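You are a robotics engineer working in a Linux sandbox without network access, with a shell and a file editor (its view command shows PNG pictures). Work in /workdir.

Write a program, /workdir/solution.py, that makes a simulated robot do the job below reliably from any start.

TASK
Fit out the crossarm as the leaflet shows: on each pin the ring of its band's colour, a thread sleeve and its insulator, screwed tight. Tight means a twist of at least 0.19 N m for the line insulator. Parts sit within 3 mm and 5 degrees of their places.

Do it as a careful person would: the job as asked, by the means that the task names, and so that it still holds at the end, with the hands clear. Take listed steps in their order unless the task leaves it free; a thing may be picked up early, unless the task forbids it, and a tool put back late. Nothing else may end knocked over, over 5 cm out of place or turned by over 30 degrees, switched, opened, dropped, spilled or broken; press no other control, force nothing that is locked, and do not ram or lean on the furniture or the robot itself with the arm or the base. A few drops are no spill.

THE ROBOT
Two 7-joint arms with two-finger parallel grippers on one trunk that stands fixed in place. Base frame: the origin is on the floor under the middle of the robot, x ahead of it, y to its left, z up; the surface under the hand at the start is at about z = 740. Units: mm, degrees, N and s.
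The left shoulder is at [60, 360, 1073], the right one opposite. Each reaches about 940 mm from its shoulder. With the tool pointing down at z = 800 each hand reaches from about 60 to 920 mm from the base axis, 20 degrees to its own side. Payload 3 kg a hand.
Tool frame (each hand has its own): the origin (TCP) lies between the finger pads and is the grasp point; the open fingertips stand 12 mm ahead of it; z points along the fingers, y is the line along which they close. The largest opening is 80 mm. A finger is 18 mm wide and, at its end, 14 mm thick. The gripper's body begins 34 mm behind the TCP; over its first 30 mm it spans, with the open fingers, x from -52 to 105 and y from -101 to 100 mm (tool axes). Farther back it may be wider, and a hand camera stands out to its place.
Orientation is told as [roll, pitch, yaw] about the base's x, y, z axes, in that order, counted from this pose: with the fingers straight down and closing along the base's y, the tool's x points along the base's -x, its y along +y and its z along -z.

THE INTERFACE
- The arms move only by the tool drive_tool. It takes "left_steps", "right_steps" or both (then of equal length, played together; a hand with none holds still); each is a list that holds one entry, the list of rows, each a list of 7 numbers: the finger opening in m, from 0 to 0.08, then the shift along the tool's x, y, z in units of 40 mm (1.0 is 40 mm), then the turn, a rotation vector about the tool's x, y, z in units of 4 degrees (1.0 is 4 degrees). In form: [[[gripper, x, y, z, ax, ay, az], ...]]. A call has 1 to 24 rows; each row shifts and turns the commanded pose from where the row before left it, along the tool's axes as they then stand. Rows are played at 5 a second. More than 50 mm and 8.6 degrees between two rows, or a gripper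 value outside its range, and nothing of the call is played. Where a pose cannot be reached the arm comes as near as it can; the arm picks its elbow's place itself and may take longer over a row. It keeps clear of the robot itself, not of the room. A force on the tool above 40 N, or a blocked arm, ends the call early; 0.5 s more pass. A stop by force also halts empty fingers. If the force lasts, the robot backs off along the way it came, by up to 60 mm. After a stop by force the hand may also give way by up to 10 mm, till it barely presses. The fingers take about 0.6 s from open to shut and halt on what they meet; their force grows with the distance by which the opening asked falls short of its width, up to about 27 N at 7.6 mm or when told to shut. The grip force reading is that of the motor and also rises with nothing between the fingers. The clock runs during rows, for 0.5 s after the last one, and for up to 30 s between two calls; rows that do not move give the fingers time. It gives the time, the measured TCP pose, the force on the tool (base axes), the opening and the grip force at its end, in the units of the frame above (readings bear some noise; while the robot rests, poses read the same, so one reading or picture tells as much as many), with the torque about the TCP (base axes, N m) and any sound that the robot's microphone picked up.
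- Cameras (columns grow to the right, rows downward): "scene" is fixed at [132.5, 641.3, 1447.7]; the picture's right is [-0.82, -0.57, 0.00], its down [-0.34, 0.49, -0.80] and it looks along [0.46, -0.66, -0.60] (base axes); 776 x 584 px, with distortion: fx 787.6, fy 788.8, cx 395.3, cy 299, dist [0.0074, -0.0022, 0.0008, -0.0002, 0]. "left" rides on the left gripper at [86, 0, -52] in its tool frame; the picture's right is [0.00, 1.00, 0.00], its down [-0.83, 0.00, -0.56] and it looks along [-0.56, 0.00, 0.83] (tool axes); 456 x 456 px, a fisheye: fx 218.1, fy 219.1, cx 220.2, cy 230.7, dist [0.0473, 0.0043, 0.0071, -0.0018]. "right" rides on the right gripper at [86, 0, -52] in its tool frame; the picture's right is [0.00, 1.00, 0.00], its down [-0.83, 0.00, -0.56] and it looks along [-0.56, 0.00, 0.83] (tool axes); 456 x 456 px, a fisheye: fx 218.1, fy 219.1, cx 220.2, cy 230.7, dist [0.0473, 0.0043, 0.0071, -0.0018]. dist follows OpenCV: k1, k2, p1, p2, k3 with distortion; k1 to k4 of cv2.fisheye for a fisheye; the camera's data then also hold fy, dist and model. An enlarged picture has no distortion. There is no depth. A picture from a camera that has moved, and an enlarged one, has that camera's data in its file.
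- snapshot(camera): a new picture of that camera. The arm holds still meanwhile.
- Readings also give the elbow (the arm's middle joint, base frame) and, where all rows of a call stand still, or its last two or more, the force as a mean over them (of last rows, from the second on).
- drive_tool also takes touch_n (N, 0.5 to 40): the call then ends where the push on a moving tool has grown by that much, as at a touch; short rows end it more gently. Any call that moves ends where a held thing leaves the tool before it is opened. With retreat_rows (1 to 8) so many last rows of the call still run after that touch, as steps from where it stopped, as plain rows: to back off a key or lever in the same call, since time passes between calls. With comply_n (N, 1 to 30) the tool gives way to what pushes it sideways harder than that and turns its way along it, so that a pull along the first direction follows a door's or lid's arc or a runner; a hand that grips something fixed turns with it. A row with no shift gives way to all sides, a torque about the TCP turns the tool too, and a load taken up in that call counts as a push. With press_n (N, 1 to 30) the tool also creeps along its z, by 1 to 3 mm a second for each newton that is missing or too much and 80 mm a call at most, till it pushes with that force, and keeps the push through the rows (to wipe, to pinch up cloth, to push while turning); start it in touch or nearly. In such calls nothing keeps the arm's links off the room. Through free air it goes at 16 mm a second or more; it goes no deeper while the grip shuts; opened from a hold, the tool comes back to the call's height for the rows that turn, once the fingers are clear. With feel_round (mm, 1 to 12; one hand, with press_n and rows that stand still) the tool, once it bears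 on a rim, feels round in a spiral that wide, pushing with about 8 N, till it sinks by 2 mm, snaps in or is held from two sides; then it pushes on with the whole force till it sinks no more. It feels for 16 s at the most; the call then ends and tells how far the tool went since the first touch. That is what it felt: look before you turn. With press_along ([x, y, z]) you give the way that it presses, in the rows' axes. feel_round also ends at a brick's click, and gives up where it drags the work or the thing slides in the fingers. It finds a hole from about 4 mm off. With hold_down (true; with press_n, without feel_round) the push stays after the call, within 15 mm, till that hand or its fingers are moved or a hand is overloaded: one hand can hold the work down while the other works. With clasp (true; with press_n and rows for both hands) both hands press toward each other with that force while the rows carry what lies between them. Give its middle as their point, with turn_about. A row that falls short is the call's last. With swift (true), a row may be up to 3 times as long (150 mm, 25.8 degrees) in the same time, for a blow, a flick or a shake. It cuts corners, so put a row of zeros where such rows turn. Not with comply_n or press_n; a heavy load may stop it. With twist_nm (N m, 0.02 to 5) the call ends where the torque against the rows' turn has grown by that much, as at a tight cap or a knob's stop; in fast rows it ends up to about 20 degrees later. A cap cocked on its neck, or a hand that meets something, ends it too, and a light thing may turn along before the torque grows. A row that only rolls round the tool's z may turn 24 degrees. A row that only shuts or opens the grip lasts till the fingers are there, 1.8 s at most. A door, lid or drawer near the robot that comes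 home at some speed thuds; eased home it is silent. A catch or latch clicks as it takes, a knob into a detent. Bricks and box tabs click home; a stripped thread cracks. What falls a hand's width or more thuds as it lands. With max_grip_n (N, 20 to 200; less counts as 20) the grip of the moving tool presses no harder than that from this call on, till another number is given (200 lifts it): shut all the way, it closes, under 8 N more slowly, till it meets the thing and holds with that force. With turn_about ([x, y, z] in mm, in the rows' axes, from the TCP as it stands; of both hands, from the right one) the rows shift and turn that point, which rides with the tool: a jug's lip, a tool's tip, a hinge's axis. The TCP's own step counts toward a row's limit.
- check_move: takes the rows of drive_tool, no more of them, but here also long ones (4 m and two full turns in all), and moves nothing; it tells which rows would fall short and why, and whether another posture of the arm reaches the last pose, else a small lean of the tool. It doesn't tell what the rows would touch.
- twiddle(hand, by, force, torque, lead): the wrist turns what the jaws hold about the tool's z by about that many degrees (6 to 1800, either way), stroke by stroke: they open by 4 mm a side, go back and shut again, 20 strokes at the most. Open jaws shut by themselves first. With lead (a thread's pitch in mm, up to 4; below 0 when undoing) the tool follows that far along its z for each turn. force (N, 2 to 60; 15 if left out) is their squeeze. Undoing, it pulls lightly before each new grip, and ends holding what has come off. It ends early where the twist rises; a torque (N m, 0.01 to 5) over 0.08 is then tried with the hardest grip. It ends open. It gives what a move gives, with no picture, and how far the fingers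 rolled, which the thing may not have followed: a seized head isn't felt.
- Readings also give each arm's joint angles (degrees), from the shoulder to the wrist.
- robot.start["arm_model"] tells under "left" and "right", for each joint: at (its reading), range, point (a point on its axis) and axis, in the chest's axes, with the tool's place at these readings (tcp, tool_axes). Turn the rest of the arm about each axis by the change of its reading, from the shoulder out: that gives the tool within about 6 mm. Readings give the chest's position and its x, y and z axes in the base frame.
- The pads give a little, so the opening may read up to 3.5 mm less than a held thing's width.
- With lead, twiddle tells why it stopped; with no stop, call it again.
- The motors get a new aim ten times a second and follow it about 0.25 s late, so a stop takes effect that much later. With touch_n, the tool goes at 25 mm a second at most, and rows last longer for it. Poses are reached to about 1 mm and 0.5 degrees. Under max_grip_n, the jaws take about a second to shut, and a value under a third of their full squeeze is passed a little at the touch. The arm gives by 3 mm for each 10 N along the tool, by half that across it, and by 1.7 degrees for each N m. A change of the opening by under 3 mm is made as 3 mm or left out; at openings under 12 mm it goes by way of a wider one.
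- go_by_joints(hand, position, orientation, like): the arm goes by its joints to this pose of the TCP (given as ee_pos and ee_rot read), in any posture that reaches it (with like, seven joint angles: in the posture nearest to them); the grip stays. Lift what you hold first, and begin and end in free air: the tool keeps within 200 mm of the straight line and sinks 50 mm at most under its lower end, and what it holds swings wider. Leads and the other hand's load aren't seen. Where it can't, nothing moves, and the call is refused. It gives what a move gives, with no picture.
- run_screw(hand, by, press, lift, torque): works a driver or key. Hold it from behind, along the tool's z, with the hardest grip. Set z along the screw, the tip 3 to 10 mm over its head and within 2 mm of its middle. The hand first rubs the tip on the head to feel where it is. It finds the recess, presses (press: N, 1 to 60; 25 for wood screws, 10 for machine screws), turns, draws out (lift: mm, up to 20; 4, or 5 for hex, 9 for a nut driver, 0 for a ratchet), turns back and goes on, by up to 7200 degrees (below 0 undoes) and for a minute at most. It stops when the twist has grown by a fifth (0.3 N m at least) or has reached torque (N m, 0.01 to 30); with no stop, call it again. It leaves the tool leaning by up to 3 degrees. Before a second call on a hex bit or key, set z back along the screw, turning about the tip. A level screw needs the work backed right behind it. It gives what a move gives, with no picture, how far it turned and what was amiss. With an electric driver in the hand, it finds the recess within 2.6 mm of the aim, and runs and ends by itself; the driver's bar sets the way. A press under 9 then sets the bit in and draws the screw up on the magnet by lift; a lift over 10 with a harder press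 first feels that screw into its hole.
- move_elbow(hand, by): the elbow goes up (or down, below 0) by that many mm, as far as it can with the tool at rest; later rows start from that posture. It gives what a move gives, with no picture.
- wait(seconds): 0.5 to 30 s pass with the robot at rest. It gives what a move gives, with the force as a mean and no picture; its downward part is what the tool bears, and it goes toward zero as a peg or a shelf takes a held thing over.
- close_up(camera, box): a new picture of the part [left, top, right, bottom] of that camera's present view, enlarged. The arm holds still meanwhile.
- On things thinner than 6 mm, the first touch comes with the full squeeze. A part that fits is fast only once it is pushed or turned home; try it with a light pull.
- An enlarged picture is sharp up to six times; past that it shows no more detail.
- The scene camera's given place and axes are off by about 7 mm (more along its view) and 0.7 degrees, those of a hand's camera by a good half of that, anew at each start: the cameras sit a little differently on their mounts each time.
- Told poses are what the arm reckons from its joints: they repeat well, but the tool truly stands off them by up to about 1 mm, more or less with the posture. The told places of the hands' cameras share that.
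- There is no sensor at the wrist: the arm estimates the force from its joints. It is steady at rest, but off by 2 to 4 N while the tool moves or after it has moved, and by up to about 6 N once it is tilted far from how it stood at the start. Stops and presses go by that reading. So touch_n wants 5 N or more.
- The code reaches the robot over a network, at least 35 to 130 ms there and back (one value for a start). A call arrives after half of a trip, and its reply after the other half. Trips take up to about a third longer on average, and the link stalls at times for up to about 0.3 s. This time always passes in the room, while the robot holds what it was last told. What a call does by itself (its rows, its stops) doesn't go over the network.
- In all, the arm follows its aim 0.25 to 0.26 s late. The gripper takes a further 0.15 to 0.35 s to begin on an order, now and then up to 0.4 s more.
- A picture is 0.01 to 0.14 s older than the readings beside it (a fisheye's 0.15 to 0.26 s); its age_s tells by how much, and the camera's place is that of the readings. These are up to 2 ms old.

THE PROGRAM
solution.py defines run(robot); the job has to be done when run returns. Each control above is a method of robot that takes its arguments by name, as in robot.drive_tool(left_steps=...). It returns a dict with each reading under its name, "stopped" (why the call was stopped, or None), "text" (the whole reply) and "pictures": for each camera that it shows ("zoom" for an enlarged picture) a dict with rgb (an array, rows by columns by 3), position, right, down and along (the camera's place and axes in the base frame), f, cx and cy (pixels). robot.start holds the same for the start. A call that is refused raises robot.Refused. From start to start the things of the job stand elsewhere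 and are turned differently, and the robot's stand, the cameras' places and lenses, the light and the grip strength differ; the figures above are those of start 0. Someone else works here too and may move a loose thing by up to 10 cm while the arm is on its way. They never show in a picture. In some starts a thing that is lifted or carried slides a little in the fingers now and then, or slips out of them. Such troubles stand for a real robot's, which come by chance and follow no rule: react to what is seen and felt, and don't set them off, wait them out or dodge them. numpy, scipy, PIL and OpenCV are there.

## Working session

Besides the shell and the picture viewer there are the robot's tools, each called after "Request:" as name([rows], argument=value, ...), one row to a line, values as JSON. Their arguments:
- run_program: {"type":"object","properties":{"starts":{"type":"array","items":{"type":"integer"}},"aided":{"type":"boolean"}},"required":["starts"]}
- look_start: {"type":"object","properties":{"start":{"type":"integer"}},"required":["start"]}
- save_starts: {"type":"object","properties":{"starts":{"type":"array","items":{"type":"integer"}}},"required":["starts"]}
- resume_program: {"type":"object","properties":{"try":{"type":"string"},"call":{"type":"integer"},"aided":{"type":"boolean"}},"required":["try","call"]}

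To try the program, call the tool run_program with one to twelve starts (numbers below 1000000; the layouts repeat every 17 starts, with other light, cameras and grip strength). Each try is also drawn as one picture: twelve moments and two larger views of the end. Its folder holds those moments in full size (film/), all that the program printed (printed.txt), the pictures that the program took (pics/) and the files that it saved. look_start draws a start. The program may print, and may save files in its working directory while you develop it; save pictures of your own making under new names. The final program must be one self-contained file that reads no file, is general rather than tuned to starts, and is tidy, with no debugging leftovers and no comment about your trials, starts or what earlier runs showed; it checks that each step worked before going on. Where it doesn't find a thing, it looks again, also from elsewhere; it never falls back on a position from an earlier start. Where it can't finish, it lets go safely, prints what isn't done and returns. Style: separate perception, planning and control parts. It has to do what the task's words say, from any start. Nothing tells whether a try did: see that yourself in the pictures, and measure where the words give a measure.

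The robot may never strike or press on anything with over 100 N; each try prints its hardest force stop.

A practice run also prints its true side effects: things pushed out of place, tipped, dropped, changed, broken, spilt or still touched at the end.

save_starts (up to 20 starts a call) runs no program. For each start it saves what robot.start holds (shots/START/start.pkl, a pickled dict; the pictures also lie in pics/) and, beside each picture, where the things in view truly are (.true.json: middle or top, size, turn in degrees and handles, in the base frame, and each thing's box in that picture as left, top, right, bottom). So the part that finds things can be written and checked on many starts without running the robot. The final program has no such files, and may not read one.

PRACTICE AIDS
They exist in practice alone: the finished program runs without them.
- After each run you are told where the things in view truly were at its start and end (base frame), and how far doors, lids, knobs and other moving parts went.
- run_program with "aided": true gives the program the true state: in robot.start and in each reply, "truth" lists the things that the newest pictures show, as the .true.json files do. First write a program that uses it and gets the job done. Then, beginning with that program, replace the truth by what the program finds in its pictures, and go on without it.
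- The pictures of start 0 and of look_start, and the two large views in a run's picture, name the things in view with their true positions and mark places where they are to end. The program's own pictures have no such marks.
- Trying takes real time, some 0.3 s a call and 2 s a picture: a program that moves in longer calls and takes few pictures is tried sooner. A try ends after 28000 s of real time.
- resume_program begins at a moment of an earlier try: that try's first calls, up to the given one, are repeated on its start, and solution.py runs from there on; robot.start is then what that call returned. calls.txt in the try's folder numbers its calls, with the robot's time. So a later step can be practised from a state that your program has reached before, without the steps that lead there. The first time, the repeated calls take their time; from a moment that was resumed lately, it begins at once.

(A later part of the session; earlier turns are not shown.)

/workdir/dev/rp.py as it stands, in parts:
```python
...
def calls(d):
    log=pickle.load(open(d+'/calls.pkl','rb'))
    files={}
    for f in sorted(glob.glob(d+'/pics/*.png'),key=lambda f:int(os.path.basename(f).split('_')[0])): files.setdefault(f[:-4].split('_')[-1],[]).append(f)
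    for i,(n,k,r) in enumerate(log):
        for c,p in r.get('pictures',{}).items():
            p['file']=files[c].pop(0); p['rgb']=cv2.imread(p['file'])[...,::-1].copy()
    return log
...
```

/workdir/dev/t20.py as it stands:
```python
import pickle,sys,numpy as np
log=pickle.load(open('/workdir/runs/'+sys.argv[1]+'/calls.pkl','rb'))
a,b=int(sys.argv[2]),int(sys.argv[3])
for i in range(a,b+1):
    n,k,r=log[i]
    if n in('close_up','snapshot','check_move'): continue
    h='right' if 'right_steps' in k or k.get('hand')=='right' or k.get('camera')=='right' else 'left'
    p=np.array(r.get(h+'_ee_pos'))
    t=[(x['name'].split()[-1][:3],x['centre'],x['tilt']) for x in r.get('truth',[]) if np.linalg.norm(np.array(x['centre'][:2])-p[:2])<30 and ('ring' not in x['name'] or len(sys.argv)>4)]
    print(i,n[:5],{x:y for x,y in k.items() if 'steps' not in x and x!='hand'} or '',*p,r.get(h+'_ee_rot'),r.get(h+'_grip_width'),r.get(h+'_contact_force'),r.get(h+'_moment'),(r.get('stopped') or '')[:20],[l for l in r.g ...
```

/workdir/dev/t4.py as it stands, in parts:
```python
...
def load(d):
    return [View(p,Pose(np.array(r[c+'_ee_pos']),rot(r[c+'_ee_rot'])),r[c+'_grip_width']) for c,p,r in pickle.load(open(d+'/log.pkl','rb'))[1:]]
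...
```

```bash
cd /workdir/dev; python3 t20.py 032_start48 192 208 | cut -c1-210; echo; python3 t20.py 032_start46 166 178 | cut -c1-210; python3 - <<'E'
import pickle,numpy as np
for d,i in (('025_start37',178),('032_start48',195),('032_start46',170)):
    log=pickle.load(open('/workdir/runs/%s/calls.pkl'%d,'rb'))
    for j in range(i-3,i+8):
        n,k,r=log[j]
        if n!='drive_tool': continue
        h='right' if 'right_steps' in k else 'left'
        t=[(x['centre'],x.get('turn',x.get('yaw'))) for x in r['truth'] if 'sleeve' in x['name'] and np.linalg.norm(np.array(x['centre'][:2])-r[h+'_ee_pos'][:2])<15]
        print(d,j,r[h+'_ee_rot'][2],r[h+'_grip_width'],r[h+'_grasp_force'],t)
print([x for x in r['truth'] if 'sleeve' in x['name']][0])
E
```

```text
192 drive  619.1 15.9 856.6 [-0.1, 10.0, -0.1] 37.4 [0.6, -0.7, 1.0] [0.08, 0.21, -0.05]   [('sle', [617.0, 16.0, 755.0], 0)]
193 drive {'touch_n': 8.0} 619.7 16.3 762.5 [0.0, 10.0, 0.0] 37.4 [1.5, -0.9, -0.1] [0.03, 0.24, 0.07]   [('sle', [617.0, 16.0, 755.0], 0)]
194 drive  618.7 16.0 762.1 [0.0, 10.0, 0.0] 37.4 [1.7, -1.1, 0.0] [0.04, 0.23, 0.08]   [('sle', [617.0, 16.0, 755.0], 0)]
195 drive  618.9 16.0 763.3 [0.0, 10.0, 0.0] 20.5 [0.2, -1.7, 4.5] [0.03, 0.22, 0.08] stopped in row 1 (ri  [('sle', [614.0, 15.0, 757.0], 9)]
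196 drive  571.4 -228.4 918.2 [-0.1, 10.0, 54.9] 20.5 [1.0, -0.9, 0.7] [0.04, 0.26, 0.02]   [('sle', [569.0, -233.0, 912.0], 10)]
198 drive  571.8 -225.5 917.0 [-0.2, 4.0, 55.3] 20.5 [0.7, -1.0, 0.4] [-0.01, 0.08, 0.09]   [('sle', [570.0, -230.0, 910.0], 4)]
200 drive  571.8 -225.7 916.9 [-0.1, 4.1, 55.3] 20.5 [0.8, -1.2, 0.6] [0.03, 0.11, 0.07]   [('sle', [570.0, -230.0, 910.0], 4)]
201 drive {'touch_n': 6.0} 572.3 -225.3 882.4 [0.0, 3.8, 55.3] 20.5 [0.9, -0.6, -0.9] [0.22, 0.06, 0.09] stopped in row 14 (r  [('sle', [570.0, -230.0, 876.0], 4)]
202 drive {'press_n': 9.0, 'press_along': [-0.06627390040000013, -0.0, 0.9978014682920499], 'feel_round': 3.5} 572.0 -225.7 875.9 [0.2, 3.2, 55.9] 20.5 [0.8, -0.1, 0.2] [0.01, 0.11, 0.04] stopped in row 4 (ri  
203 drive  577.2 -230.1 876.6 [0.0, 2.7, 55.7] 34.8 [15.5, -8.3, -2.2] [0.03, 0.12, 0.09]   [('sle', [570.0, -230.0, 870.0], 3)]
204 drive  577.4 -229.9 877.0 [0.2, 3.0, 55.6] 35.1 [13.9, -9.7, -0.3] [0.19, 0.18, 0.09]   [('sle', [570.0, -230.0, 871.0], 3)]
205 drive  577.4 -230.0 877.0 [0.1, 2.9, 55.6] 35.2 [13.6, -9.4, -0.3] [0.19, 0.18, 0.07]   [('sle', [570.0, -230.0, 871.0], 3)]
206 drive  572.2 -225.6 922.8 [0.3, 3.3, 55.8] 37.4 [1.2, -0.4, -0.3] [-0.13, 0.17, -0.05]   [('sle', [563.0, -225.0, 916.0], 3)]
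207 drive  572.3 -225.5 922.8 [0.3, 3.3, 55.8] 37.4 [1.1, -0.4, -0.2] [-0.13, 0.17, -0.05]   [('sle', [564.0, -225.0, 916.0], 3)]
208 drive  570.5 -230.2 928.0 [-0.2, 0.1, 55.9] 37.4 [0.5, -0.6, 0.0] [-0.09, 0.08, -0.01]   [('sle', [562.0, -229.0, 921.0], 2)]

166 drive  456.5 47.4 885.9 [0.4, -0.1, -90.1] 37.4 [0.8, -0.2, 0.1] [-0.17, 0.14, 0.1]   [('sle', [457.0, 45.0, 755.0], 0)]
170 drive  457.2 45.2 856.6 [-0.2, 0.1, -75.0] 37.4 [1.3, -0.4, 1.4] [-0.05, 0.39, 0.0]   [('sle', [457.0, 45.0, 755.0], 0)]
171 drive {'touch_n': 8.0} 457.2 44.8 761.7 [-0.1, 0.0, -75.2] 37.4 [1.6, 0.2, -0.4] [-0.06, 0.24, 0.1]   [('sle', [457.0, 45.0, 755.0], 0)]
172 drive  457.4 44.8 762.7 [-0.1, 0.0, -75.2] 20.6 [2.1, 0.8, -0.2] [-0.13, 0.19, 0.11]   [('sle', [457.0, 45.0, 756.0], 0)]
173 drive  620.2 18.7 916.5 [0.1, 0.0, -74.3] 20.3 [-0.6, 0.2, -2.4] [-0.08, 0.03, 0.16]   [('sle', [620.0, 19.0, 910.0], 0)]
175 drive {'touch_n': 6.0} 619.9 18.5 874.6 [0.1, -0.1, -74.2] 20.3 [0.7, -0.2, 1.2] [-0.07, 0.18, 0.19] stopped in row 16 (l  [('sle', [620.0, 19.0, 868.0], 0)]
176 drive  614.4 17.5 874.6 [0.0, 0.3, -74.5] 32.5 [2.2, -0.5, -1.7] [0.07, 0.08, 0.06] stopped in row 1 (le  [('sle', [620.0, 20.0, 868.0], 1)]
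177 drive  618.1 18.6 874.5 [-0.1, 0.0, -74.4] 37.1 [0.4, -0.7, -0.2] [-0.05, 0.12, 0.03]   [('sle', [620.0, 20.0, 867.0], 0)]
178 drive  618.5 19.1 924.5 [-0.1, -0.1, -74.4] 37.1 [1.2, 1.7, -1.2] [-0.28, 0.18, -0.04]   [('sle', [620.0, 20.0, 867.0], 0)]
025_start37 175 89.8 36.7 0.1 [([417.0, -34.0, 755.0], -6.0)]
025_start37 176 89.8 36.7 0.0 [([417.0, -34.0, 755.0], -6.0)]
025_start37 177 89.8 36.7 0.2 [([417.0, -34.0, 755.0], -6.0)]
025_start37 178 89.8 20.7 36.8 [([417.0, -34.0, 756.0], -6.0)]
025_start37 179 75.1 20.7 36.8 [([569.0, -29.0, 909.0], -21.0)]
025_start37 181 75.1 20.7 37.3 [([569.0, -30.0, 909.0], -21.0)]
025_start37 182 75.1 20.7 37.2 [([569.0, -30.0, 909.0], -21.0)]
025_start37 183 75.1 20.7 36.7 [([570.0, -30.0, 868.0], -21.0)]
025_start37 184 75.3 34.6 0.1 [([570.0, -30.0, 868.0], -21.0)]
025_start37 185 75.1 36.7 0.1 [([578.0, -32.0, 917.0], -21.0)]
032_start48 192 -0.1 37.4 0.0 [([617.0, 16.0, 755.0], -60.0)]
032_start48 193 0.0 37.4 0.1 [([617.0, 16.0, 755.0], -60.0)]
032_start48 194 0.0 37.4 0.0 [([617.0, 16.0, 755.0], -60.0)]
032_start48 195 0.0 20.5 32.6 [([614.0, 15.0, 757.0], -61.0)]
032_start48 196 54.9 20.5 33.2 [([569.0, -233.0, 912.0], -7.0)]
032_start48 198 55.3 20.5 33.1 [([570.0, -230.0, 910.0], -6.0)]
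032_start48 200 55.3 20.5 33.3 [([570.0, -230.0, 910.0], -6.0)]
032_start48 201 55.3 20.5 33.6 [([570.0, -230.0, 876.0], -6.0)]
032_start48 202 55.9 20.5 32.5 [([570.0, -230.0, 869.0], -5.0)]
032_start46 170 -75.0 37.4 0.1 [([457.0, 45.0, 755.0], -40.0)]
032_start46 171 -75.2 37.4 0.1 [([457.0, 45.0, 755.0], -40.0)]
032_start46 172 -75.2 20.6 36.1 [([457.0, 45.0, 756.0], -40.0)]
032_start46 173 -74.3 20.3 36.0 [([620.0, 19.0, 910.0], -39.0)]
032_start46 175 -74.2 20.3 36.1 [([620.0, 19.0, 868.0], -39.0)]
032_start46 176 -74.5 32.5 0.2 [([620.0, 20.0, 868.0], -39.0)]
032_start46 177 -74.4 37.1 0.1 [([620.0, 20.0, 867.0], -39.0)]
{'name': 'thread sleeve', 'centre': [620.0, 20.0, 867.0], 'size': [21.0, 21.0, 31.0], 'yaw': -39.0, 'tilt': 0, 'foot_top_z': [852.0, 883.0]}
```

```bash
cd /workdir; cat > dev/exp_cling.py <<'E'
import numpy as np
from scipy.spatial.transform import Rotation as R
MODE=%s
def run(robot):
    rng=np.random.default_rng(1)
    r=robot.start; H='right'
    def pose(r): return np.array(r[H+'_ee_pos']),R.from_euler('xyz',r[H+'_ee_rot'],degrees=True).as_matrix()@np.diag([-1.,1,-1])
    def sleeve(r,p):
        t=[x for x in r['truth'] if 'sleeve' in x['name']]
        return min(t,key=lambda x:np.linalg.norm(np.array(x['centre'])-p))
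    def row(op,sh=(0,0,0),rz=0): return [op/1000,*[float(s)/40 for s in sh],0,0,float(rz)/4]
    kw={} if MODE is None else {'max_grip_n':MODE}
    n=0;stops=0
    for call in range(110):
        p,A=pose(r); s=sleeve(r,p)
        d=np.array(s['centre'])-p
        if call and (np.linalg.norm(d[:2])>5 or s['tilt']>20):
            r2=robot.drive_tool(right_steps=[[row(50)]]); s2=sleeve(r2,p)
            print('cycle',n,'off',d.round(1),s['tilt'],'follows finger',np.array(s2['centre'])-s['centre']); break
        d[2]=762.5-p[2]
        rows=[row(37,d@A)]; yaw=r[H+'_ee_rot'][2]
        for c in range(5):
            off=np.r_[rng.normal(0,0.9,2),rng.normal(0,0.5)]; rz=rng.uniform(3,20)*(1 if yaw>rng.uniform(-20,20) else -1); yaw-=rz
            rows+=[row(37,rz=rz),row(37,off),row(0),row(37)]
            n+=1
        r=robot.drive_tool(right_steps=[rows],**kw)
        if r['stopped']: stops+=1; print('stop at',n,r['stopped'][:90]); r=robot.drive_tool(right_steps=[[row(37)]])
    print('cycles',n,'stops',stops,'time',r['time_s'])
E
python3 -c "open('solution.py','w').write(open('dev/exp_cling.py').read()%'None')"
```

```text
(no output)
```

Request:
resume_program(try="032_start48", call=194, aided=true)

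```text
start 48: the program ran to its end; ended at 463 s after 13 calls; force stops 0; side effects: none; picture: runs/033_start48/film.png
truly, at the start (base frame, mm): phase ring middle [491.0, -17.0, 748.0], turned -85.0 degrees; thread sleeve middle [617.0, 16.0, 755.0], turned -60.0 degrees; phase ring middle [651.0, 167.0, 748.0], turned -72.0 degrees; thread sleeve middle [405.0, 143.0, 755.0], turned 47.0 degrees; phase ring middle [524.0, 166.0, 748.0], turned 56.0 degrees; thread sleeve middle [533.0, 92.0, 755.0], turned -173.0 degrees; phase ring middle [450.0, -131.0, 748.0], turned 40.0 degrees; thread sleeve middle [684.0, 37.0, 755.0], turned -14.0 degrees; line insulator middle [725.0, 434.0, 782.0], turned -54.0 degrees; line insulator middle [680.0, -112.0, 782.0], turned -57.0 degrees; line insulator middle [840.0, -231.0, 782.0], turned -120.0 degrees; line insulator middle [441.0, 351.0, 782.0], turned 106.0 degrees
truly, at the end (base frame, mm): phase ring middle [570.0, 370.0, 806.0], turned -120.0 degrees; thread sleeve middle [607.0, 0.0, 755.0], turned -62.0 degrees; phase ring middle [570.0, 169.0, 806.0], turned 63.0 degrees; thread sleeve middle [571.0, 370.0, 867.0], turned 77.0 degrees; phase ring middle [569.0, -30.0, 806.0], turned -3.0 degrees; thread sleeve middle [570.0, 169.0, 867.0], turned 126.0 degrees; phase ring middle [570.0, -231.0, 806.0], turned 75.0 degrees; thread sleeve middle [570.0, -31.0, 867.0], turned -74.0 degrees; line insulator middle [725.0, 434.0, 782.0], turned -54.0 degrees; line insulator middle [680.0, -112.0, 782.0], turned -57.0 degrees; line insulator middle [840.0, -231.0, 782.0], turned -120.0 degrees; line insulator middle [441.0, 351.0, 782.0], turned 106.0 degrees; leaflet middle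 [867.0, 58.0, 873.0], turned -90.0 degrees
cycle 60 off [-5.5 -0.3 -7.5] 0 follows finger [0. 0. 0.]
cycles 60 stops 0 time 462.4
```

```bash
cd /workdir; sed -i 's/np.linalg.norm(d\[:2\])>5/abs(d@A[:,1])>5/' dev/exp_cling.py; python3 -c "open('solution.py','w').write(open('dev/exp_cling.py').read()%'None')"
```

```text
(no output)
```

Request:
resume_program(try="032_start48", call=194, aided=true)

```text
start 48: the program ran to its end; ended at 444 s after 12 calls; force stops 1, the hardest at 40 N; side effects: none; picture: runs/034_start48/film.png
truly, at the start (base frame, mm): phase ring middle [491.0, -17.0, 748.0], turned -85.0 degrees; thread sleeve middle [617.0, 16.0, 755.0], turned -60.0 degrees; phase ring middle [651.0, 167.0, 748.0], turned -72.0 degrees; thread sleeve middle [405.0, 143.0, 755.0], turned 47.0 degrees; phase ring middle [524.0, 166.0, 748.0], turned 56.0 degrees; thread sleeve middle [533.0, 92.0, 755.0], turned -173.0 degrees; phase ring middle [450.0, -131.0, 748.0], turned 40.0 degrees; thread sleeve middle [684.0, 37.0, 755.0], turned -14.0 degrees; line insulator middle [725.0, 434.0, 782.0], turned -54.0 degrees; line insulator middle [680.0, -112.0, 782.0], turned -57.0 degrees; line insulator middle [840.0, -231.0, 782.0], turned -120.0 degrees; line insulator middle [441.0, 351.0, 782.0], turned 106.0 degrees
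truly, at the end (base frame, mm): phase ring middle [570.0, 370.0, 806.0], turned -120.0 degrees; thread sleeve middle [600.0, 8.0, 755.0], turned -73.0 degrees; phase ring middle [570.0, 169.0, 806.0], turned 63.0 degrees; thread sleeve middle [571.0, 370.0, 867.0], turned 77.0 degrees; phase ring middle [569.0, -30.0, 806.0], turned -16.0 degrees; thread sleeve middle [570.0, 169.0, 867.0], turned 126.0 degrees; phase ring middle [570.0, -231.0, 806.0], turned 75.0 degrees; thread sleeve middle [570.0, -30.0, 867.0], turned -75.0 degrees; line insulator middle [725.0, 434.0, 782.0], turned -54.0 degrees; line insulator middle [680.0, -112.0, 782.0], turned -57.0 degrees; line insulator middle [840.0, -231.0, 782.0], turned -120.0 degrees; line insulator middle [441.0, 351.0, 782.0], turned 106.0 degrees; leaflet middle [867.0, 58.0, 873.0], turned -90.0 degrees
stop at 30 stopped in row 20 (right hand): the force on the tool passed its limit at 40 N (the readin
cycle 50 off [-1.7  6.9 -8.5] 0 follows finger [0. 0. 0.]
cycles 50 stops 1 time 442.1
```

```bash
cd /workdir; cat > solution.py <<'E'
import numpy as np, collections
from scipy.spatial.transform import Rotation as R
def run(robot):
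    rng=np.random.default_rng(2)
    r=robot.start; H='right'
    def pose(r): return np.array(r[H+'_ee_pos']),R.from_euler('xyz',r[H+'_ee_rot'],degrees=True).as_matrix()@np.diag([-1.,1,-1])
    def sleeve(r,p):
        t=[x for x in r['truth'] if 'sleeve' in x['name']]
        return min(t,key=lambda x:np.linalg.norm(np.array(x['centre'])-p))
    def row(op,sh=(0,0,0),rz=0): return [op/1000,*[float(s)/40 for s in sh],0,0,float(rz)/4]
    C=collections.Counter(); home=pose(r)[0]; stuck=0
    for n in range(1200):
        mode=(200,20,60)[n%3]
        p,A=pose(r); s=sleeve(r,p)
        d=np.array(s['centre'])-p; d[2]=762.5-p[2]
        if s['tilt']>20 or np.linalg.norm(d)>15: print('lost',n,s); break
        d+=np.r_[rng.normal(0,0.8,2),rng.normal(0,0.5)]
        yaw=r[H+'_ee_rot'][2]; rz=rng.uniform(3,20)*(1 if yaw>rng.uniform(-20,20) else -1)
        r=robot.drive_tool(right_steps=[[row(37,d@A),row(37,rz=rz),row(37)]],max_grip_n=mode)
        r=robot.drive_tool(right_steps=[[row(0)]]); C[mode,'n']+=1
        s1=sleeve(r,p); 
        if r['stopped']: C[mode,'stop']+=1
        if s1['tilt']>3: C[mode,'kicked']+=1
        if n<3: print(mode,r['time_s'],r[H+'_grip_width'],r[H+'_grasp_force'])
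        r=robot.drive_tool(right_steps=[[row(37)]])
        s2=sleeve(r,p); m=np.linalg.norm(np.array(s2['centre'][:2])-s1['centre'][:2])
        if m>3:
            C[mode,'cling']+=1; print('cling',n,mode,round(m,1),s1['tilt'])
            for k in range(30):
                r=robot.drive_tool(right_steps=[[row(0)]],max_grip_n=200); s1=sleeve(r,p)
                r=robot.drive_tool(right_steps=[[row(37)]]); s2=sleeve(r,p)
                if np.linalg.norm(np.array(s2['centre'][:2])-s1['centre'][:2])<3: print(' freed after',k); break
            else: print(' still stuck'); break
    print(sorted(C.items()),r['time_s'])
E
```

```text
(no output)
```

Request:
resume_program(try="032_start48", call=194, aided=true)

```text
start 48: the program ran to its end; ended at 558 s after 180 calls; force stops 2, the hardest at 78 N; side effects: arm sleeve1 is still touched; picture: runs/035_start48/film.png
truly, at the start (base frame, mm): phase ring middle [491.0, -17.0, 748.0], turned -85.0 degrees; thread sleeve middle [617.0, 16.0, 755.0], turned -60.0 degrees; phase ring middle [651.0, 167.0, 748.0], turned -72.0 degrees; thread sleeve middle [405.0, 143.0, 755.0], turned 47.0 degrees; phase ring middle [524.0, 166.0, 748.0], turned 56.0 degrees; thread sleeve middle [533.0, 92.0, 755.0], turned -173.0 degrees; phase ring middle [450.0, -131.0, 748.0], turned 40.0 degrees; thread sleeve middle [684.0, 37.0, 755.0], turned -14.0 degrees; line insulator middle [725.0, 434.0, 782.0], turned -54.0 degrees; line insulator middle [680.0, -112.0, 782.0], turned -57.0 degrees; line insulator middle [840.0, -231.0, 782.0], turned -120.0 degrees; line insulator middle [441.0, 351.0, 782.0], turned 106.0 degrees
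truly, at the end (base frame, mm): phase ring middle [570.0, 370.0, 806.0], turned -120.0 degrees; thread sleeve middle [605.0, -7.0, 757.0], turned -59.0 degrees; phase ring middle [570.0, 169.0, 806.0], turned 63.0 degrees; thread sleeve middle [571.0, 370.0, 867.0], turned 77.0 degrees; phase ring middle [570.0, -30.0, 806.0], turned -14.0 degrees; thread sleeve middle [570.0, 169.0, 867.0], turned 126.0 degrees; phase ring middle [570.0, -231.0, 806.0], turned 75.0 degrees; thread sleeve middle [569.0, -30.0, 867.0], turned -85.0 degrees; line insulator middle [725.0, 434.0, 782.0], turned -54.0 degrees; line insulator middle [680.0, -113.0, 782.0], turned -57.0 degrees; line insulator middle [840.0, -231.0, 782.0], turned -120.0 degrees; line insulator middle [441.0, 351.0, 782.0], turned 106.0 degrees; leaflet middle [867.0, 58.0, 873.0], turned -90.0 degrees
200 343.8 20.9 32.8
20 347.6 20.3 19.6
60 350.9 20.5 33.0
cling 39 200 8.0 9
 still stuck
[((20, 'kicked'), 1), ((20, 'n'), 13), ((60, 'kicked'), 2), ((60, 'n'), 13), ((200, 'cling'), 1), ((200, 'kicked'), 2), ((200, 'n'), 14)] 557.7
```

```bash
cd /workdir; cat > dev/exp_cling.py <<'E'
import numpy as np, collections, itertools
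from scipy.spatial.transform import Rotation as R
CONFIGS=%s
def run(robot):
    rng=np.random.default_rng(%d)
    r=robot.start; H='right'; D=np.diag([-1.,1,-1])
    def pose(r): return np.array(r[H+'_ee_pos']),R.from_euler('xyz',r[H+'_ee_rot'],degrees=True).as_matrix()@D
    def sleeve(r,p):
        t=[x for x in r['truth'] if 'sleeve' in x['name']]
        return min(t,key=lambda x:np.linalg.norm(np.array(x['centre'])-p))
    def row(op,sh=(0,0,0),rv=(0,0,0)): return [op/1000,*[float(s)/40 for s in sh],*[float(a)/4 for a in rv]]
    def go(r,P,B,op=37,**k):
        p,A=pose(r); rv=R.from_matrix(A.T@B).as_rotvec(degrees=True); n=int(np.linalg.norm(rv)/8)+1; rows=[]
        for i in range(n):
            rows.append(row(op,(P-p)@A/n,rv/n)); A=A@R.from_rotvec(rv/n,degrees=True).as_matrix()
        return robot.drive_tool(right_steps=[rows+[row(op)]],**k)
    C=collections.defaultdict(collections.Counter); yaw0=r[H+'_ee_rot'][2]
    for n in range(%d):
        cfg=h,pitch,mode=CONFIGS[n%%len(CONFIGS)]
        p,A=pose(r); s=sleeve(r,p)
        if s['tilt']>20 or np.linalg.norm(np.array(s['centre'][:2])-p[:2])>25: print('lost',n,s); break
        B=R.from_euler('z',yaw0+rng.uniform(-15,15),degrees=True).as_matrix()@D@R.from_euler('y',pitch,degrees=True).as_matrix()
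        P=np.r_[s['centre'][:2],740+h]-12*B[:,2]*[1,1,0]+np.r_[rng.normal(0,0.8,2),rng.normal(0,0.5)]
        r=go(r,P,B,max_grip_n=mode); s0=sleeve(r,p)
        r=robot.drive_tool(right_steps=[[row(0)]]); C[cfg]['n']+=1
        s1=sleeve(r,p); along=abs((np.array(s1['centre'])-s0['centre'])@B[:,0])
        if r['stopped']: C[cfg]['stop']+=1
        if s1['tilt']>3 or along>2.2: C[cfg]['kicked']+=1
        r=robot.drive_tool(right_steps=[[row(37)]])
        s2=sleeve(r,p); m=np.linalg.norm(np.array(s2['centre'][:2])-s1['centre'][:2])
        if m>4:
            C[cfg]['cling']+=1; print('cling',n,cfg,round(m,1),s1['tilt'],'rel yaw',round((s1['yaw']-r[H+'_ee_rot'][2])%%360))
            r=robot.drive_tool(right_steps=[[row(37,(0,0,-3))]])
            for k in range(8):
                r=robot.wait(seconds=20); s1=sleeve(r,p)
                r=robot.drive_tool(right_steps=[[row(47)]]); s2=sleeve(r,p)
                r=robot.drive_tool(right_steps=[[row(37)]])
                if np.linalg.norm(np.array(s2['centre'][:2])-s1['centre'][:2])<3: print(' freed after',k); break
            else: print(' still stuck'); break
    for c in C: print(c,dict(C[c]))
E
python3 -c "open('solution.py','w').write(open('dev/exp_cling.py').read()%([(h,p,200) for p in (0,10) for h in (17,20,22.5,25,28,31)],3,1200))"
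```

```text
(no output)
```

Request:
resume_program(try="025_start37", call=177, aided=true)

```text
start 37: the program ran to its end; ended at 1044 s after 511 calls; force stops 29, the hardest at 151 N; side effects: arm ring3 is still touched; picture: runs/036_start37/film.png
truly, at the start (base frame, mm): phase ring middle [349.0, -50.0, 748.0], turned 82.0 degrees; thread sleeve middle [653.0, -2.0, 755.0], turned 82.0 degrees; phase ring middle [525.0, 51.0, 748.0], turned -30.0 degrees; thread sleeve middle [639.0, 81.0, 755.0], turned -18.0 degrees; phase ring middle [466.0, 117.0, 748.0], turned -26.0 degrees; thread sleeve middle [417.0, -34.0, 755.0], turned -6.0 degrees; phase ring middle [472.0, -34.0, 748.0], turned 144.0 degrees; thread sleeve middle [483.0, -141.0, 755.0], turned 44.0 degrees; line insulator middle [661.0, 444.0, 782.0], turned -108.0 degrees; line insulator middle [687.0, -107.0, 782.0], turned -86.0 degrees; line insulator middle [687.0, -316.0, 782.0], turned -90.0 degrees; line insulator middle [695.0, 294.0, 782.0], turned 92.0 degrees
truly, at the end (base frame, mm): phase ring middle [571.0, 370.0, 806.0], turned 177.0 degrees; thread sleeve middle [570.0, 170.0, 867.0], turned 110.0 degrees; phase ring middle [571.0, 170.0, 806.0], turned -96.0 degrees; thread sleeve middle [571.0, 370.0, 867.0], turned -61.0 degrees; phase ring middle [570.0, -29.0, 806.0], turned 114.0 degrees; thread sleeve middle [473.0, -32.0, 755.0], turned -31.0 degrees; phase ring middle [571.0, -230.0, 806.0], turned -172.0 degrees; thread sleeve middle [483.0, -141.0, 755.0], turned 44.0 degrees; line insulator middle [661.0, 444.0, 782.0], turned -108.0 degrees; line insulator middle [687.0, -107.0, 782.0], turned -86.0 degrees; line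 insulator middle [687.0, -316.0, 782.0], turned -90.0 degrees; line insulator middle [695.0, 294.0, 782.0], turned 92.0 degrees; leaflet middle [852.0, 17.0, 873.0], turned -88.0 degrees
cling 100 (28, 0, 200) 8.0 0 rel yaw 261
 freed after 0
cling 106 (28, 10, 200) 8.2 0 rel yaw 263
 freed after 0
cling 115 (20, 10, 200) 8.0 1 rel yaw 258
 freed after 0
cling 159 (25, 0, 200) 7.6 2 rel yaw 248
 freed after 0
lost 165 {'name': 'thread sleeve', 'centre': [473.0, -32.0, 755.0], 'size': [21.0, 21.0, 31.0], 'yaw': -31.0, 'tilt': 0, 'foot_top_z': [740.0, 771.0]}
(17, 0, 200) {'n': 14}
(20, 0, 200) {'n': 14, 'stop': 1, 'kicked': 1}
(22.5, 0, 200) {'n': 14}
(25, 0, 200) {'n': 14, 'cling': 1}
(28, 0, 200) {'n': 14, 'cling': 1}
(31, 0, 200) {'n': 14}
(17, 10, 200) {'n': 14, 'stop': 1}
(20, 10, 200) {'n': 14, 'cling': 1, 'kicked': 1}
(22.5, 10, 200) {'n': 14, 'kicked': 1}
(25, 10, 200) {'n': 13}
(28, 10, 200) {'n': 13, 'cling': 1}
(31, 10, 200) {'n': 13}
```

```bash
cd /workdir; cat > dev/exp_cling2.py <<'E'
import numpy as np, collections, itertools
from scipy.spatial.transform import Rotation as R
CONFIGS=%s
def run(robot):
    rng=np.random.default_rng(%d)
    r=robot.start; H='right'; D=np.diag([-1.,1,-1])
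    def pose(r): return np.array(r[H+'_ee_pos']),R.from_euler('xyz',r[H+'_ee_rot'],degrees=True).as_matrix()@D
    def row(op,sh=(0,0,0),rv=(0,0,0)): return [op/1000,*[float(s)/40 for s in sh],*[float(a)/4 for a in rv]]
    def hard(r): return ([l for l in r['text'].split('\n') if l.startswith('stopped')] or [''])[0].split(' at ')[-1][:5]
    def go(r,P,B,op=37,**k):
        p,A=pose(r); rv=R.from_matrix(A.T@B).as_rotvec(degrees=True); n=int(np.linalg.norm(rv)/8)+1; rows=[]
        for i in range(n):
            rows.append(row(op,(P-p)@A/n,rv/n)); A=A@R.from_rotvec(rv/n,degrees=True).as_matrix()
        return robot.drive_tool(right_steps=[rows+[row(op)]],**k)
    def there_and_back(sh,rv,n): return [row(37,np.array(sh)/n,np.array(rv)/n)]*n+[row(37)]*2+[row(37,-np.array(sh)/n,-np.array(rv)/n)]*n
    Z=(0,0,0)
    MAN={'y+':there_and_back(Z,(0,24,0),8),'y-':there_and_back(Z,(0,-24,0),8),'x+':there_and_back(Z,(10,0,0),5),'x-':there_and_back(Z,(-10,0,0),5),
         'z+':there_and_back(Z,(0,0,40),8),'z-':there_and_back(Z,(0,0,-40),8),'sx+':there_and_back((8,0,0),Z,5),'sx-':there_and_back((-8,0,0),Z,5)}
    C=collections.defaultdict(collections.Counter); yaw0=r[H+'_ee_rot'][2]; home=pose(r)[0]
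    for n in range(%d):
        cfg=h,pitch,mode=CONFIGS[n%%len(CONFIGS)]
        if n:
            B=R.from_euler('z',yaw0+rng.uniform(-25,25),degrees=True).as_matrix()@D@R.from_euler('y',pitch,degrees=True).as_matrix()
            P=np.r_[home[:2],852+h]-12*B[:,2]*[1,1,0]+B[:,0]*rng.normal(0,1)+[0,0,rng.normal(0,0.5)]
            r=go(r,P,B,max_grip_n=mode)
            r=robot.drive_tool(right_steps=[[row(0)]]); C[cfg]['n']+=1
            if r['stopped']: C[cfg]['stop']+=1; print('close stop',n,cfg,hard(r))
        p=pose(r)[0]
        r=robot.drive_tool(right_steps=[[row(37)]])
        if np.linalg.norm(pose(r)[0]-p)>4:
            C[cfg]['cling']+=1; log=[hard(r)]
            for name in list(rng.permutation(list(MAN)))*2:
                r=robot.drive_tool(right_steps=[MAN[name]]); log.append(name+hard(r))
                q=pose(r)[0]
                r=robot.drive_tool(right_steps=[[row(29)]]); q=pose(r)[0]
                r=robot.drive_tool(right_steps=[[row(37)]])
                if np.linalg.norm(pose(r)[0]-q)<2: break
            else: print('still stuck',log); break
            print('cling',n,cfg,*log)
    for c in C: print(c,dict(C[c]))
E
python3 -c "open('solution.py','w').write(open('dev/exp_cling2.py').read()%([(h,p,m) for m in (200,20) for p in (0,10) for h in (17,22.5,28)],3,900))"
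```

```text
(no output)
```

Request:
resume_program(try="025_start37", call=183)

```text
start 37: the program ran to its end; ended at 4153 s after 2764 calls; force stops 7, the hardest at 67 N; side effects: none; picture: runs/037_start37/film.png
truly, at the start (base frame, mm): phase ring middle [349.0, -50.0, 748.0], turned 82.0 degrees; thread sleeve middle [653.0, -2.0, 755.0], turned 82.0 degrees; phase ring middle [525.0, 51.0, 748.0], turned -30.0 degrees; thread sleeve middle [639.0, 81.0, 755.0], turned -18.0 degrees; phase ring middle [466.0, 117.0, 748.0], turned -26.0 degrees; thread sleeve middle [417.0, -34.0, 755.0], turned -6.0 degrees; phase ring middle [472.0, -34.0, 748.0], turned 144.0 degrees; thread sleeve middle [483.0, -141.0, 755.0], turned 44.0 degrees; line insulator middle [661.0, 444.0, 782.0], turned -108.0 degrees; line insulator middle [687.0, -107.0, 782.0], turned -86.0 degrees; line insulator middle [687.0, -316.0, 782.0], turned -90.0 degrees; line insulator middle [695.0, 294.0, 782.0], turned 92.0 degrees
truly, at the end (base frame, mm): phase ring middle [571.0, 370.0, 806.0], turned 177.0 degrees; thread sleeve middle [570.0, 170.0, 867.0], turned 110.0 degrees; phase ring middle [571.0, 170.0, 806.0], turned -96.0 degrees; thread sleeve middle [571.0, 370.0, 867.0], turned -61.0 degrees; phase ring middle [570.0, -30.0, 806.0], turned -88.0 degrees; thread sleeve middle [570.0, -30.0, 867.0], turned -160.0 degrees; phase ring middle [571.0, -230.0, 806.0], turned -172.0 degrees; thread sleeve middle [483.0, -141.0, 755.0], turned 44.0 degrees; line insulator middle [661.0, 444.0, 782.0], turned -108.0 degrees; line insulator middle [687.0, -107.0, 782.0], turned -86.0 degrees; line insulator middle [687.0, -316.0,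 782.0], turned -90.0 degrees; line insulator middle [695.0, 294.0, 782.0], turned 92.0 degrees; leaflet middle [852.0, 17.0, 873.0], turned -88.0 degrees
cling 0 (17, 0, 200)  sx+ sx- x+40 N  y-
cling 28 (22.5, 10, 200)  z+
cling 37 (22.5, 0, 200)  sx- z+ z- sx+ y+
cling 175 (22.5, 0, 20)  x+ y-
close stop 286 (22.5, 10, 20) 40 N 
cling 421 (22.5, 0, 200)  x+
cling 463 (22.5, 0, 20)  z- sx+ y-
cling 554 (28, 0, 200)  x+ z+
cling 805 (22.5, 0, 200)  z+ x- sx- x+
(17, 0, 200) {'cling': 1, 'n': 74}
(22.5, 0, 200) {'n': 75, 'cling': 3}
(28, 0, 200) {'n': 75, 'cling': 1}
(17, 10, 200) {'n': 75}
(22.5, 10, 200) {'n': 75, 'cling': 1}
(28, 10, 200) {'n': 75}
(17, 0, 20) {'n': 75}
(22.5, 0, 20) {'n': 75, 'cling': 2}
(28, 0, 20) {'n': 75}
(17, 10, 20) {'n': 75}
(22.5, 10, 20) {'n': 75, 'stop': 1}
(28, 10, 20) {'n': 75}
```

```bash
cd /workdir; python3 - <<'E'
s=open('dev/exp_cling.py').read()
s=s.replace("yaw0=r[H+'_ee_rot'][2]\n","yaw0=r[H+'_ee_rot'][2]; c0=np.array(sleeve(r,pose(r)[0])['centre'],float); off=(c0-pose(r)[0])*[1,1,0]\n")
s=s.replace("P=np.r_[s['centre'][:2],740+h]-12","back=np.clip((c0-s['centre'])*[1,1,0]*0.4,-1.5,1.5)\n        if np.linalg.norm((c0-s['centre'])[:2])>22: print('drifted',n); break\n        P=np.r_[s['centre'][:2],740+h]-off+back-12")
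s=s.replace("rng.uniform(-15,15)","rng.uniform(-40,40)")
s=s.replace("if r['stopped']: C[cfg]['stop']+=1","if r['stopped']: C[cfg]['stop']+=1; print('stop',n,cfg,r['stopped'][60:90])")
open('dev/exp_cling.py','w').write(s)
open('solution.py','w').write(s%([(h,p,200) for p in (0,10) for h in (16,18,22.5,26,28)],5,1500))
E
```

```text
(no output)
```

Request:
resume_program(try="025_start37", call=177, aided=true)

```text
start 37: the program ran to its end; ended at 1001 s after 247 calls; force stops 0; side effects: arm sleeve3 is still touched; picture: runs/038_start37/film.png
truly, at the start (base frame, mm): phase ring middle [349.0, -50.0, 748.0], turned 82.0 degrees; thread sleeve middle [653.0, -2.0, 755.0], turned 82.0 degrees; phase ring middle [525.0, 51.0, 748.0], turned -30.0 degrees; thread sleeve middle [639.0, 81.0, 755.0], turned -18.0 degrees; phase ring middle [466.0, 117.0, 748.0], turned -26.0 degrees; thread sleeve middle [417.0, -34.0, 755.0], turned -6.0 degrees; phase ring middle [472.0, -34.0, 748.0], turned 144.0 degrees; thread sleeve middle [483.0, -141.0, 755.0], turned 44.0 degrees; line insulator middle [661.0, 444.0, 782.0], turned -108.0 degrees; line insulator middle [687.0, -107.0, 782.0], turned -86.0 degrees; line insulator middle [687.0, -316.0, 782.0], turned -90.0 degrees; line insulator middle [695.0, 294.0, 782.0], turned 92.0 degrees
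truly, at the end (base frame, mm): phase ring middle [571.0, 370.0, 806.0], turned 177.0 degrees; thread sleeve middle [570.0, 170.0, 867.0], turned 110.0 degrees; phase ring middle [571.0, 170.0, 806.0], turned -96.0 degrees; thread sleeve middle [571.0, 370.0, 867.0], turned -61.0 degrees; phase ring middle [570.0, -30.0, 806.0], turned -88.0 degrees; thread sleeve middle [423.0, -41.0, 759.0], turned -7.0 degrees; phase ring middle [571.0, -230.0, 806.0], turned -172.0 degrees; thread sleeve middle [483.0, -141.0, 755.0], turned 44.0 degrees; line insulator middle [661.0, 444.0, 782.0], turned -108.0 degrees; line insulator middle [687.0, -107.0, 782.0], turned -86.0 degrees; line insulator middle [687.0, -316.0, 782.0], turned -90.0 degrees; line insulator middle [695.0, 294.0, 782.0], turned 92.0 degrees; leaflet middle [852.0, 17.0, 873.0], turned -88.0 degrees
cling 7 (22.5, 10, 200) 5.0 0 rel yaw 234
 freed after 0
cling 19 (28, 10, 200) 7.8 0 rel yaw 223
 freed after 0
cling 32 (22.5, 0, 200) 8.2 0 rel yaw 248
 freed after 7
cling 62 (22.5, 0, 200) 8.5 2 rel yaw 281
 still stuck
(16, 0, 200) {'n': 7}
(18, 0, 200) {'n': 7}
(22.5, 0, 200) {'n': 7, 'cling': 2}
(26, 0, 200) {'n': 6}
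(28, 0, 200) {'n': 6}
(16, 10, 200) {'n': 6}
(18, 10, 200) {'n': 6}
(22.5, 10, 200) {'n': 6, 'cling': 1}
(26, 10, 200) {'n': 6}
(28, 10, 200) {'n': 6, 'cling': 1}
```

```bash
cd /workdir; python3 - <<'E'
s=open('dev/exp_cling.py').read()
open('solution.py','w').write(s%([(h,p,200) for p in (0,10,20) for h in (16.5,18.5,26,30)],6,1200))
E
```

```text
(no output)
```

Request:
resume_program(try="025_start37", call=177, aided=true)

```text
start 37: the program ran to its end; ended at 5584 s after 3664 calls; force stops 0; side effects: none; picture: runs/039_start37/film.png
truly, at the start (base frame, mm): phase ring middle [349.0, -50.0, 748.0], turned 82.0 degrees; thread sleeve middle [653.0, -2.0, 755.0], turned 82.0 degrees; phase ring middle [525.0, 51.0, 748.0], turned -30.0 degrees; thread sleeve middle [639.0, 81.0, 755.0], turned -18.0 degrees; phase ring middle [466.0, 117.0, 748.0], turned -26.0 degrees; thread sleeve middle [417.0, -34.0, 755.0], turned -6.0 degrees; phase ring middle [472.0, -34.0, 748.0], turned 144.0 degrees; thread sleeve middle [483.0, -141.0, 755.0], turned 44.0 degrees; line insulator middle [661.0, 444.0, 782.0], turned -108.0 degrees; line insulator middle [687.0, -107.0, 782.0], turned -86.0 degrees; line insulator middle [687.0, -316.0, 782.0], turned -90.0 degrees; line insulator middle [695.0, 294.0, 782.0], turned 92.0 degrees
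truly, at the end (base frame, mm): phase ring middle [571.0, 370.0, 806.0], turned 177.0 degrees; thread sleeve middle [570.0, 170.0, 867.0], turned 110.0 degrees; phase ring middle [571.0, 170.0, 806.0], turned -96.0 degrees; thread sleeve middle [571.0, 370.0, 867.0], turned -61.0 degrees; phase ring middle [570.0, -30.0, 806.0], turned -88.0 degrees; thread sleeve middle [416.0, -50.0, 755.0], turned -21.0 degrees; phase ring middle [571.0, -230.0, 806.0], turned -172.0 degrees; thread sleeve middle [483.0, -141.0, 755.0], turned 44.0 degrees; line insulator middle [661.0, 444.0, 782.0], turned -108.0 degrees; line insulator middle [687.0, -107.0, 782.0], turned -86.0 degrees; line insulator middle [687.0, -316.0, 782.0], turned -90.0 degrees; line insulator middle [695.0, 294.0, 782.0], turned 92.0 degrees; leaflet middle [852.0, 17.0, 873.0], turned -88.0 degrees
cling 82 (26, 20, 200) 4.5 0 rel yaw 259
 freed after 0
cling 298 (26, 20, 200) 8.5 0 rel yaw 263
 freed after 0
cling 334 (26, 20, 200) 7.3 0 rel yaw 237
 freed after 0
cling 346 (26, 20, 200) 8.1 0 rel yaw 279
 freed after 0
cling 502 (26, 20, 200) 7.1 0 rel yaw 264
 freed after 0
cling 526 (26, 20, 200) 7.2 0 rel yaw 278
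 freed after 0
cling 598 (26, 20, 200) 8.1 0 rel yaw 276
 freed after 0
cling 610 (26, 20, 200) 8.6 0 rel yaw 284
 freed after 0
cling 682 (26, 20, 200) 8.2 0 rel yaw 239
 freed after 0
cling 742 (26, 20, 200) 8.2 0 rel yaw 260
 freed after 0
cling 766 (26, 20, 200) 4.5 0 rel yaw 215
 freed after 0
cling 814 (26, 20, 200) 6.4 0 rel yaw 291
 freed after 0
cling 946 (26, 20, 200) 6.4 0 rel yaw 217
 freed after 0
cling 1054 (26, 20, 200) 8.0 0 rel yaw 250
 freed after 0
cling 1102 (26, 20, 200) 8.2 0 rel yaw 260
 freed after 0
cling 1174 (26, 20, 200) 7.0 0 rel yaw 251
 freed after 0
(16.5, 0, 200) {'n': 100}
(18.5, 0, 200) {'n': 100}
(26, 0, 200) {'n': 100}
(30, 0, 200) {'n': 100}
(16.5, 10, 200) {'n': 100}
(18.5, 10, 200) {'n': 100}
(26, 10, 200) {'n': 100}
(30, 10, 200) {'n': 100}
(16.5, 20, 200) {'n': 100}
(18.5, 20, 200) {'n': 100}
(26, 20, 200) {'n': 100, 'cling': 16}
(30, 20, 200) {'n': 100}
```

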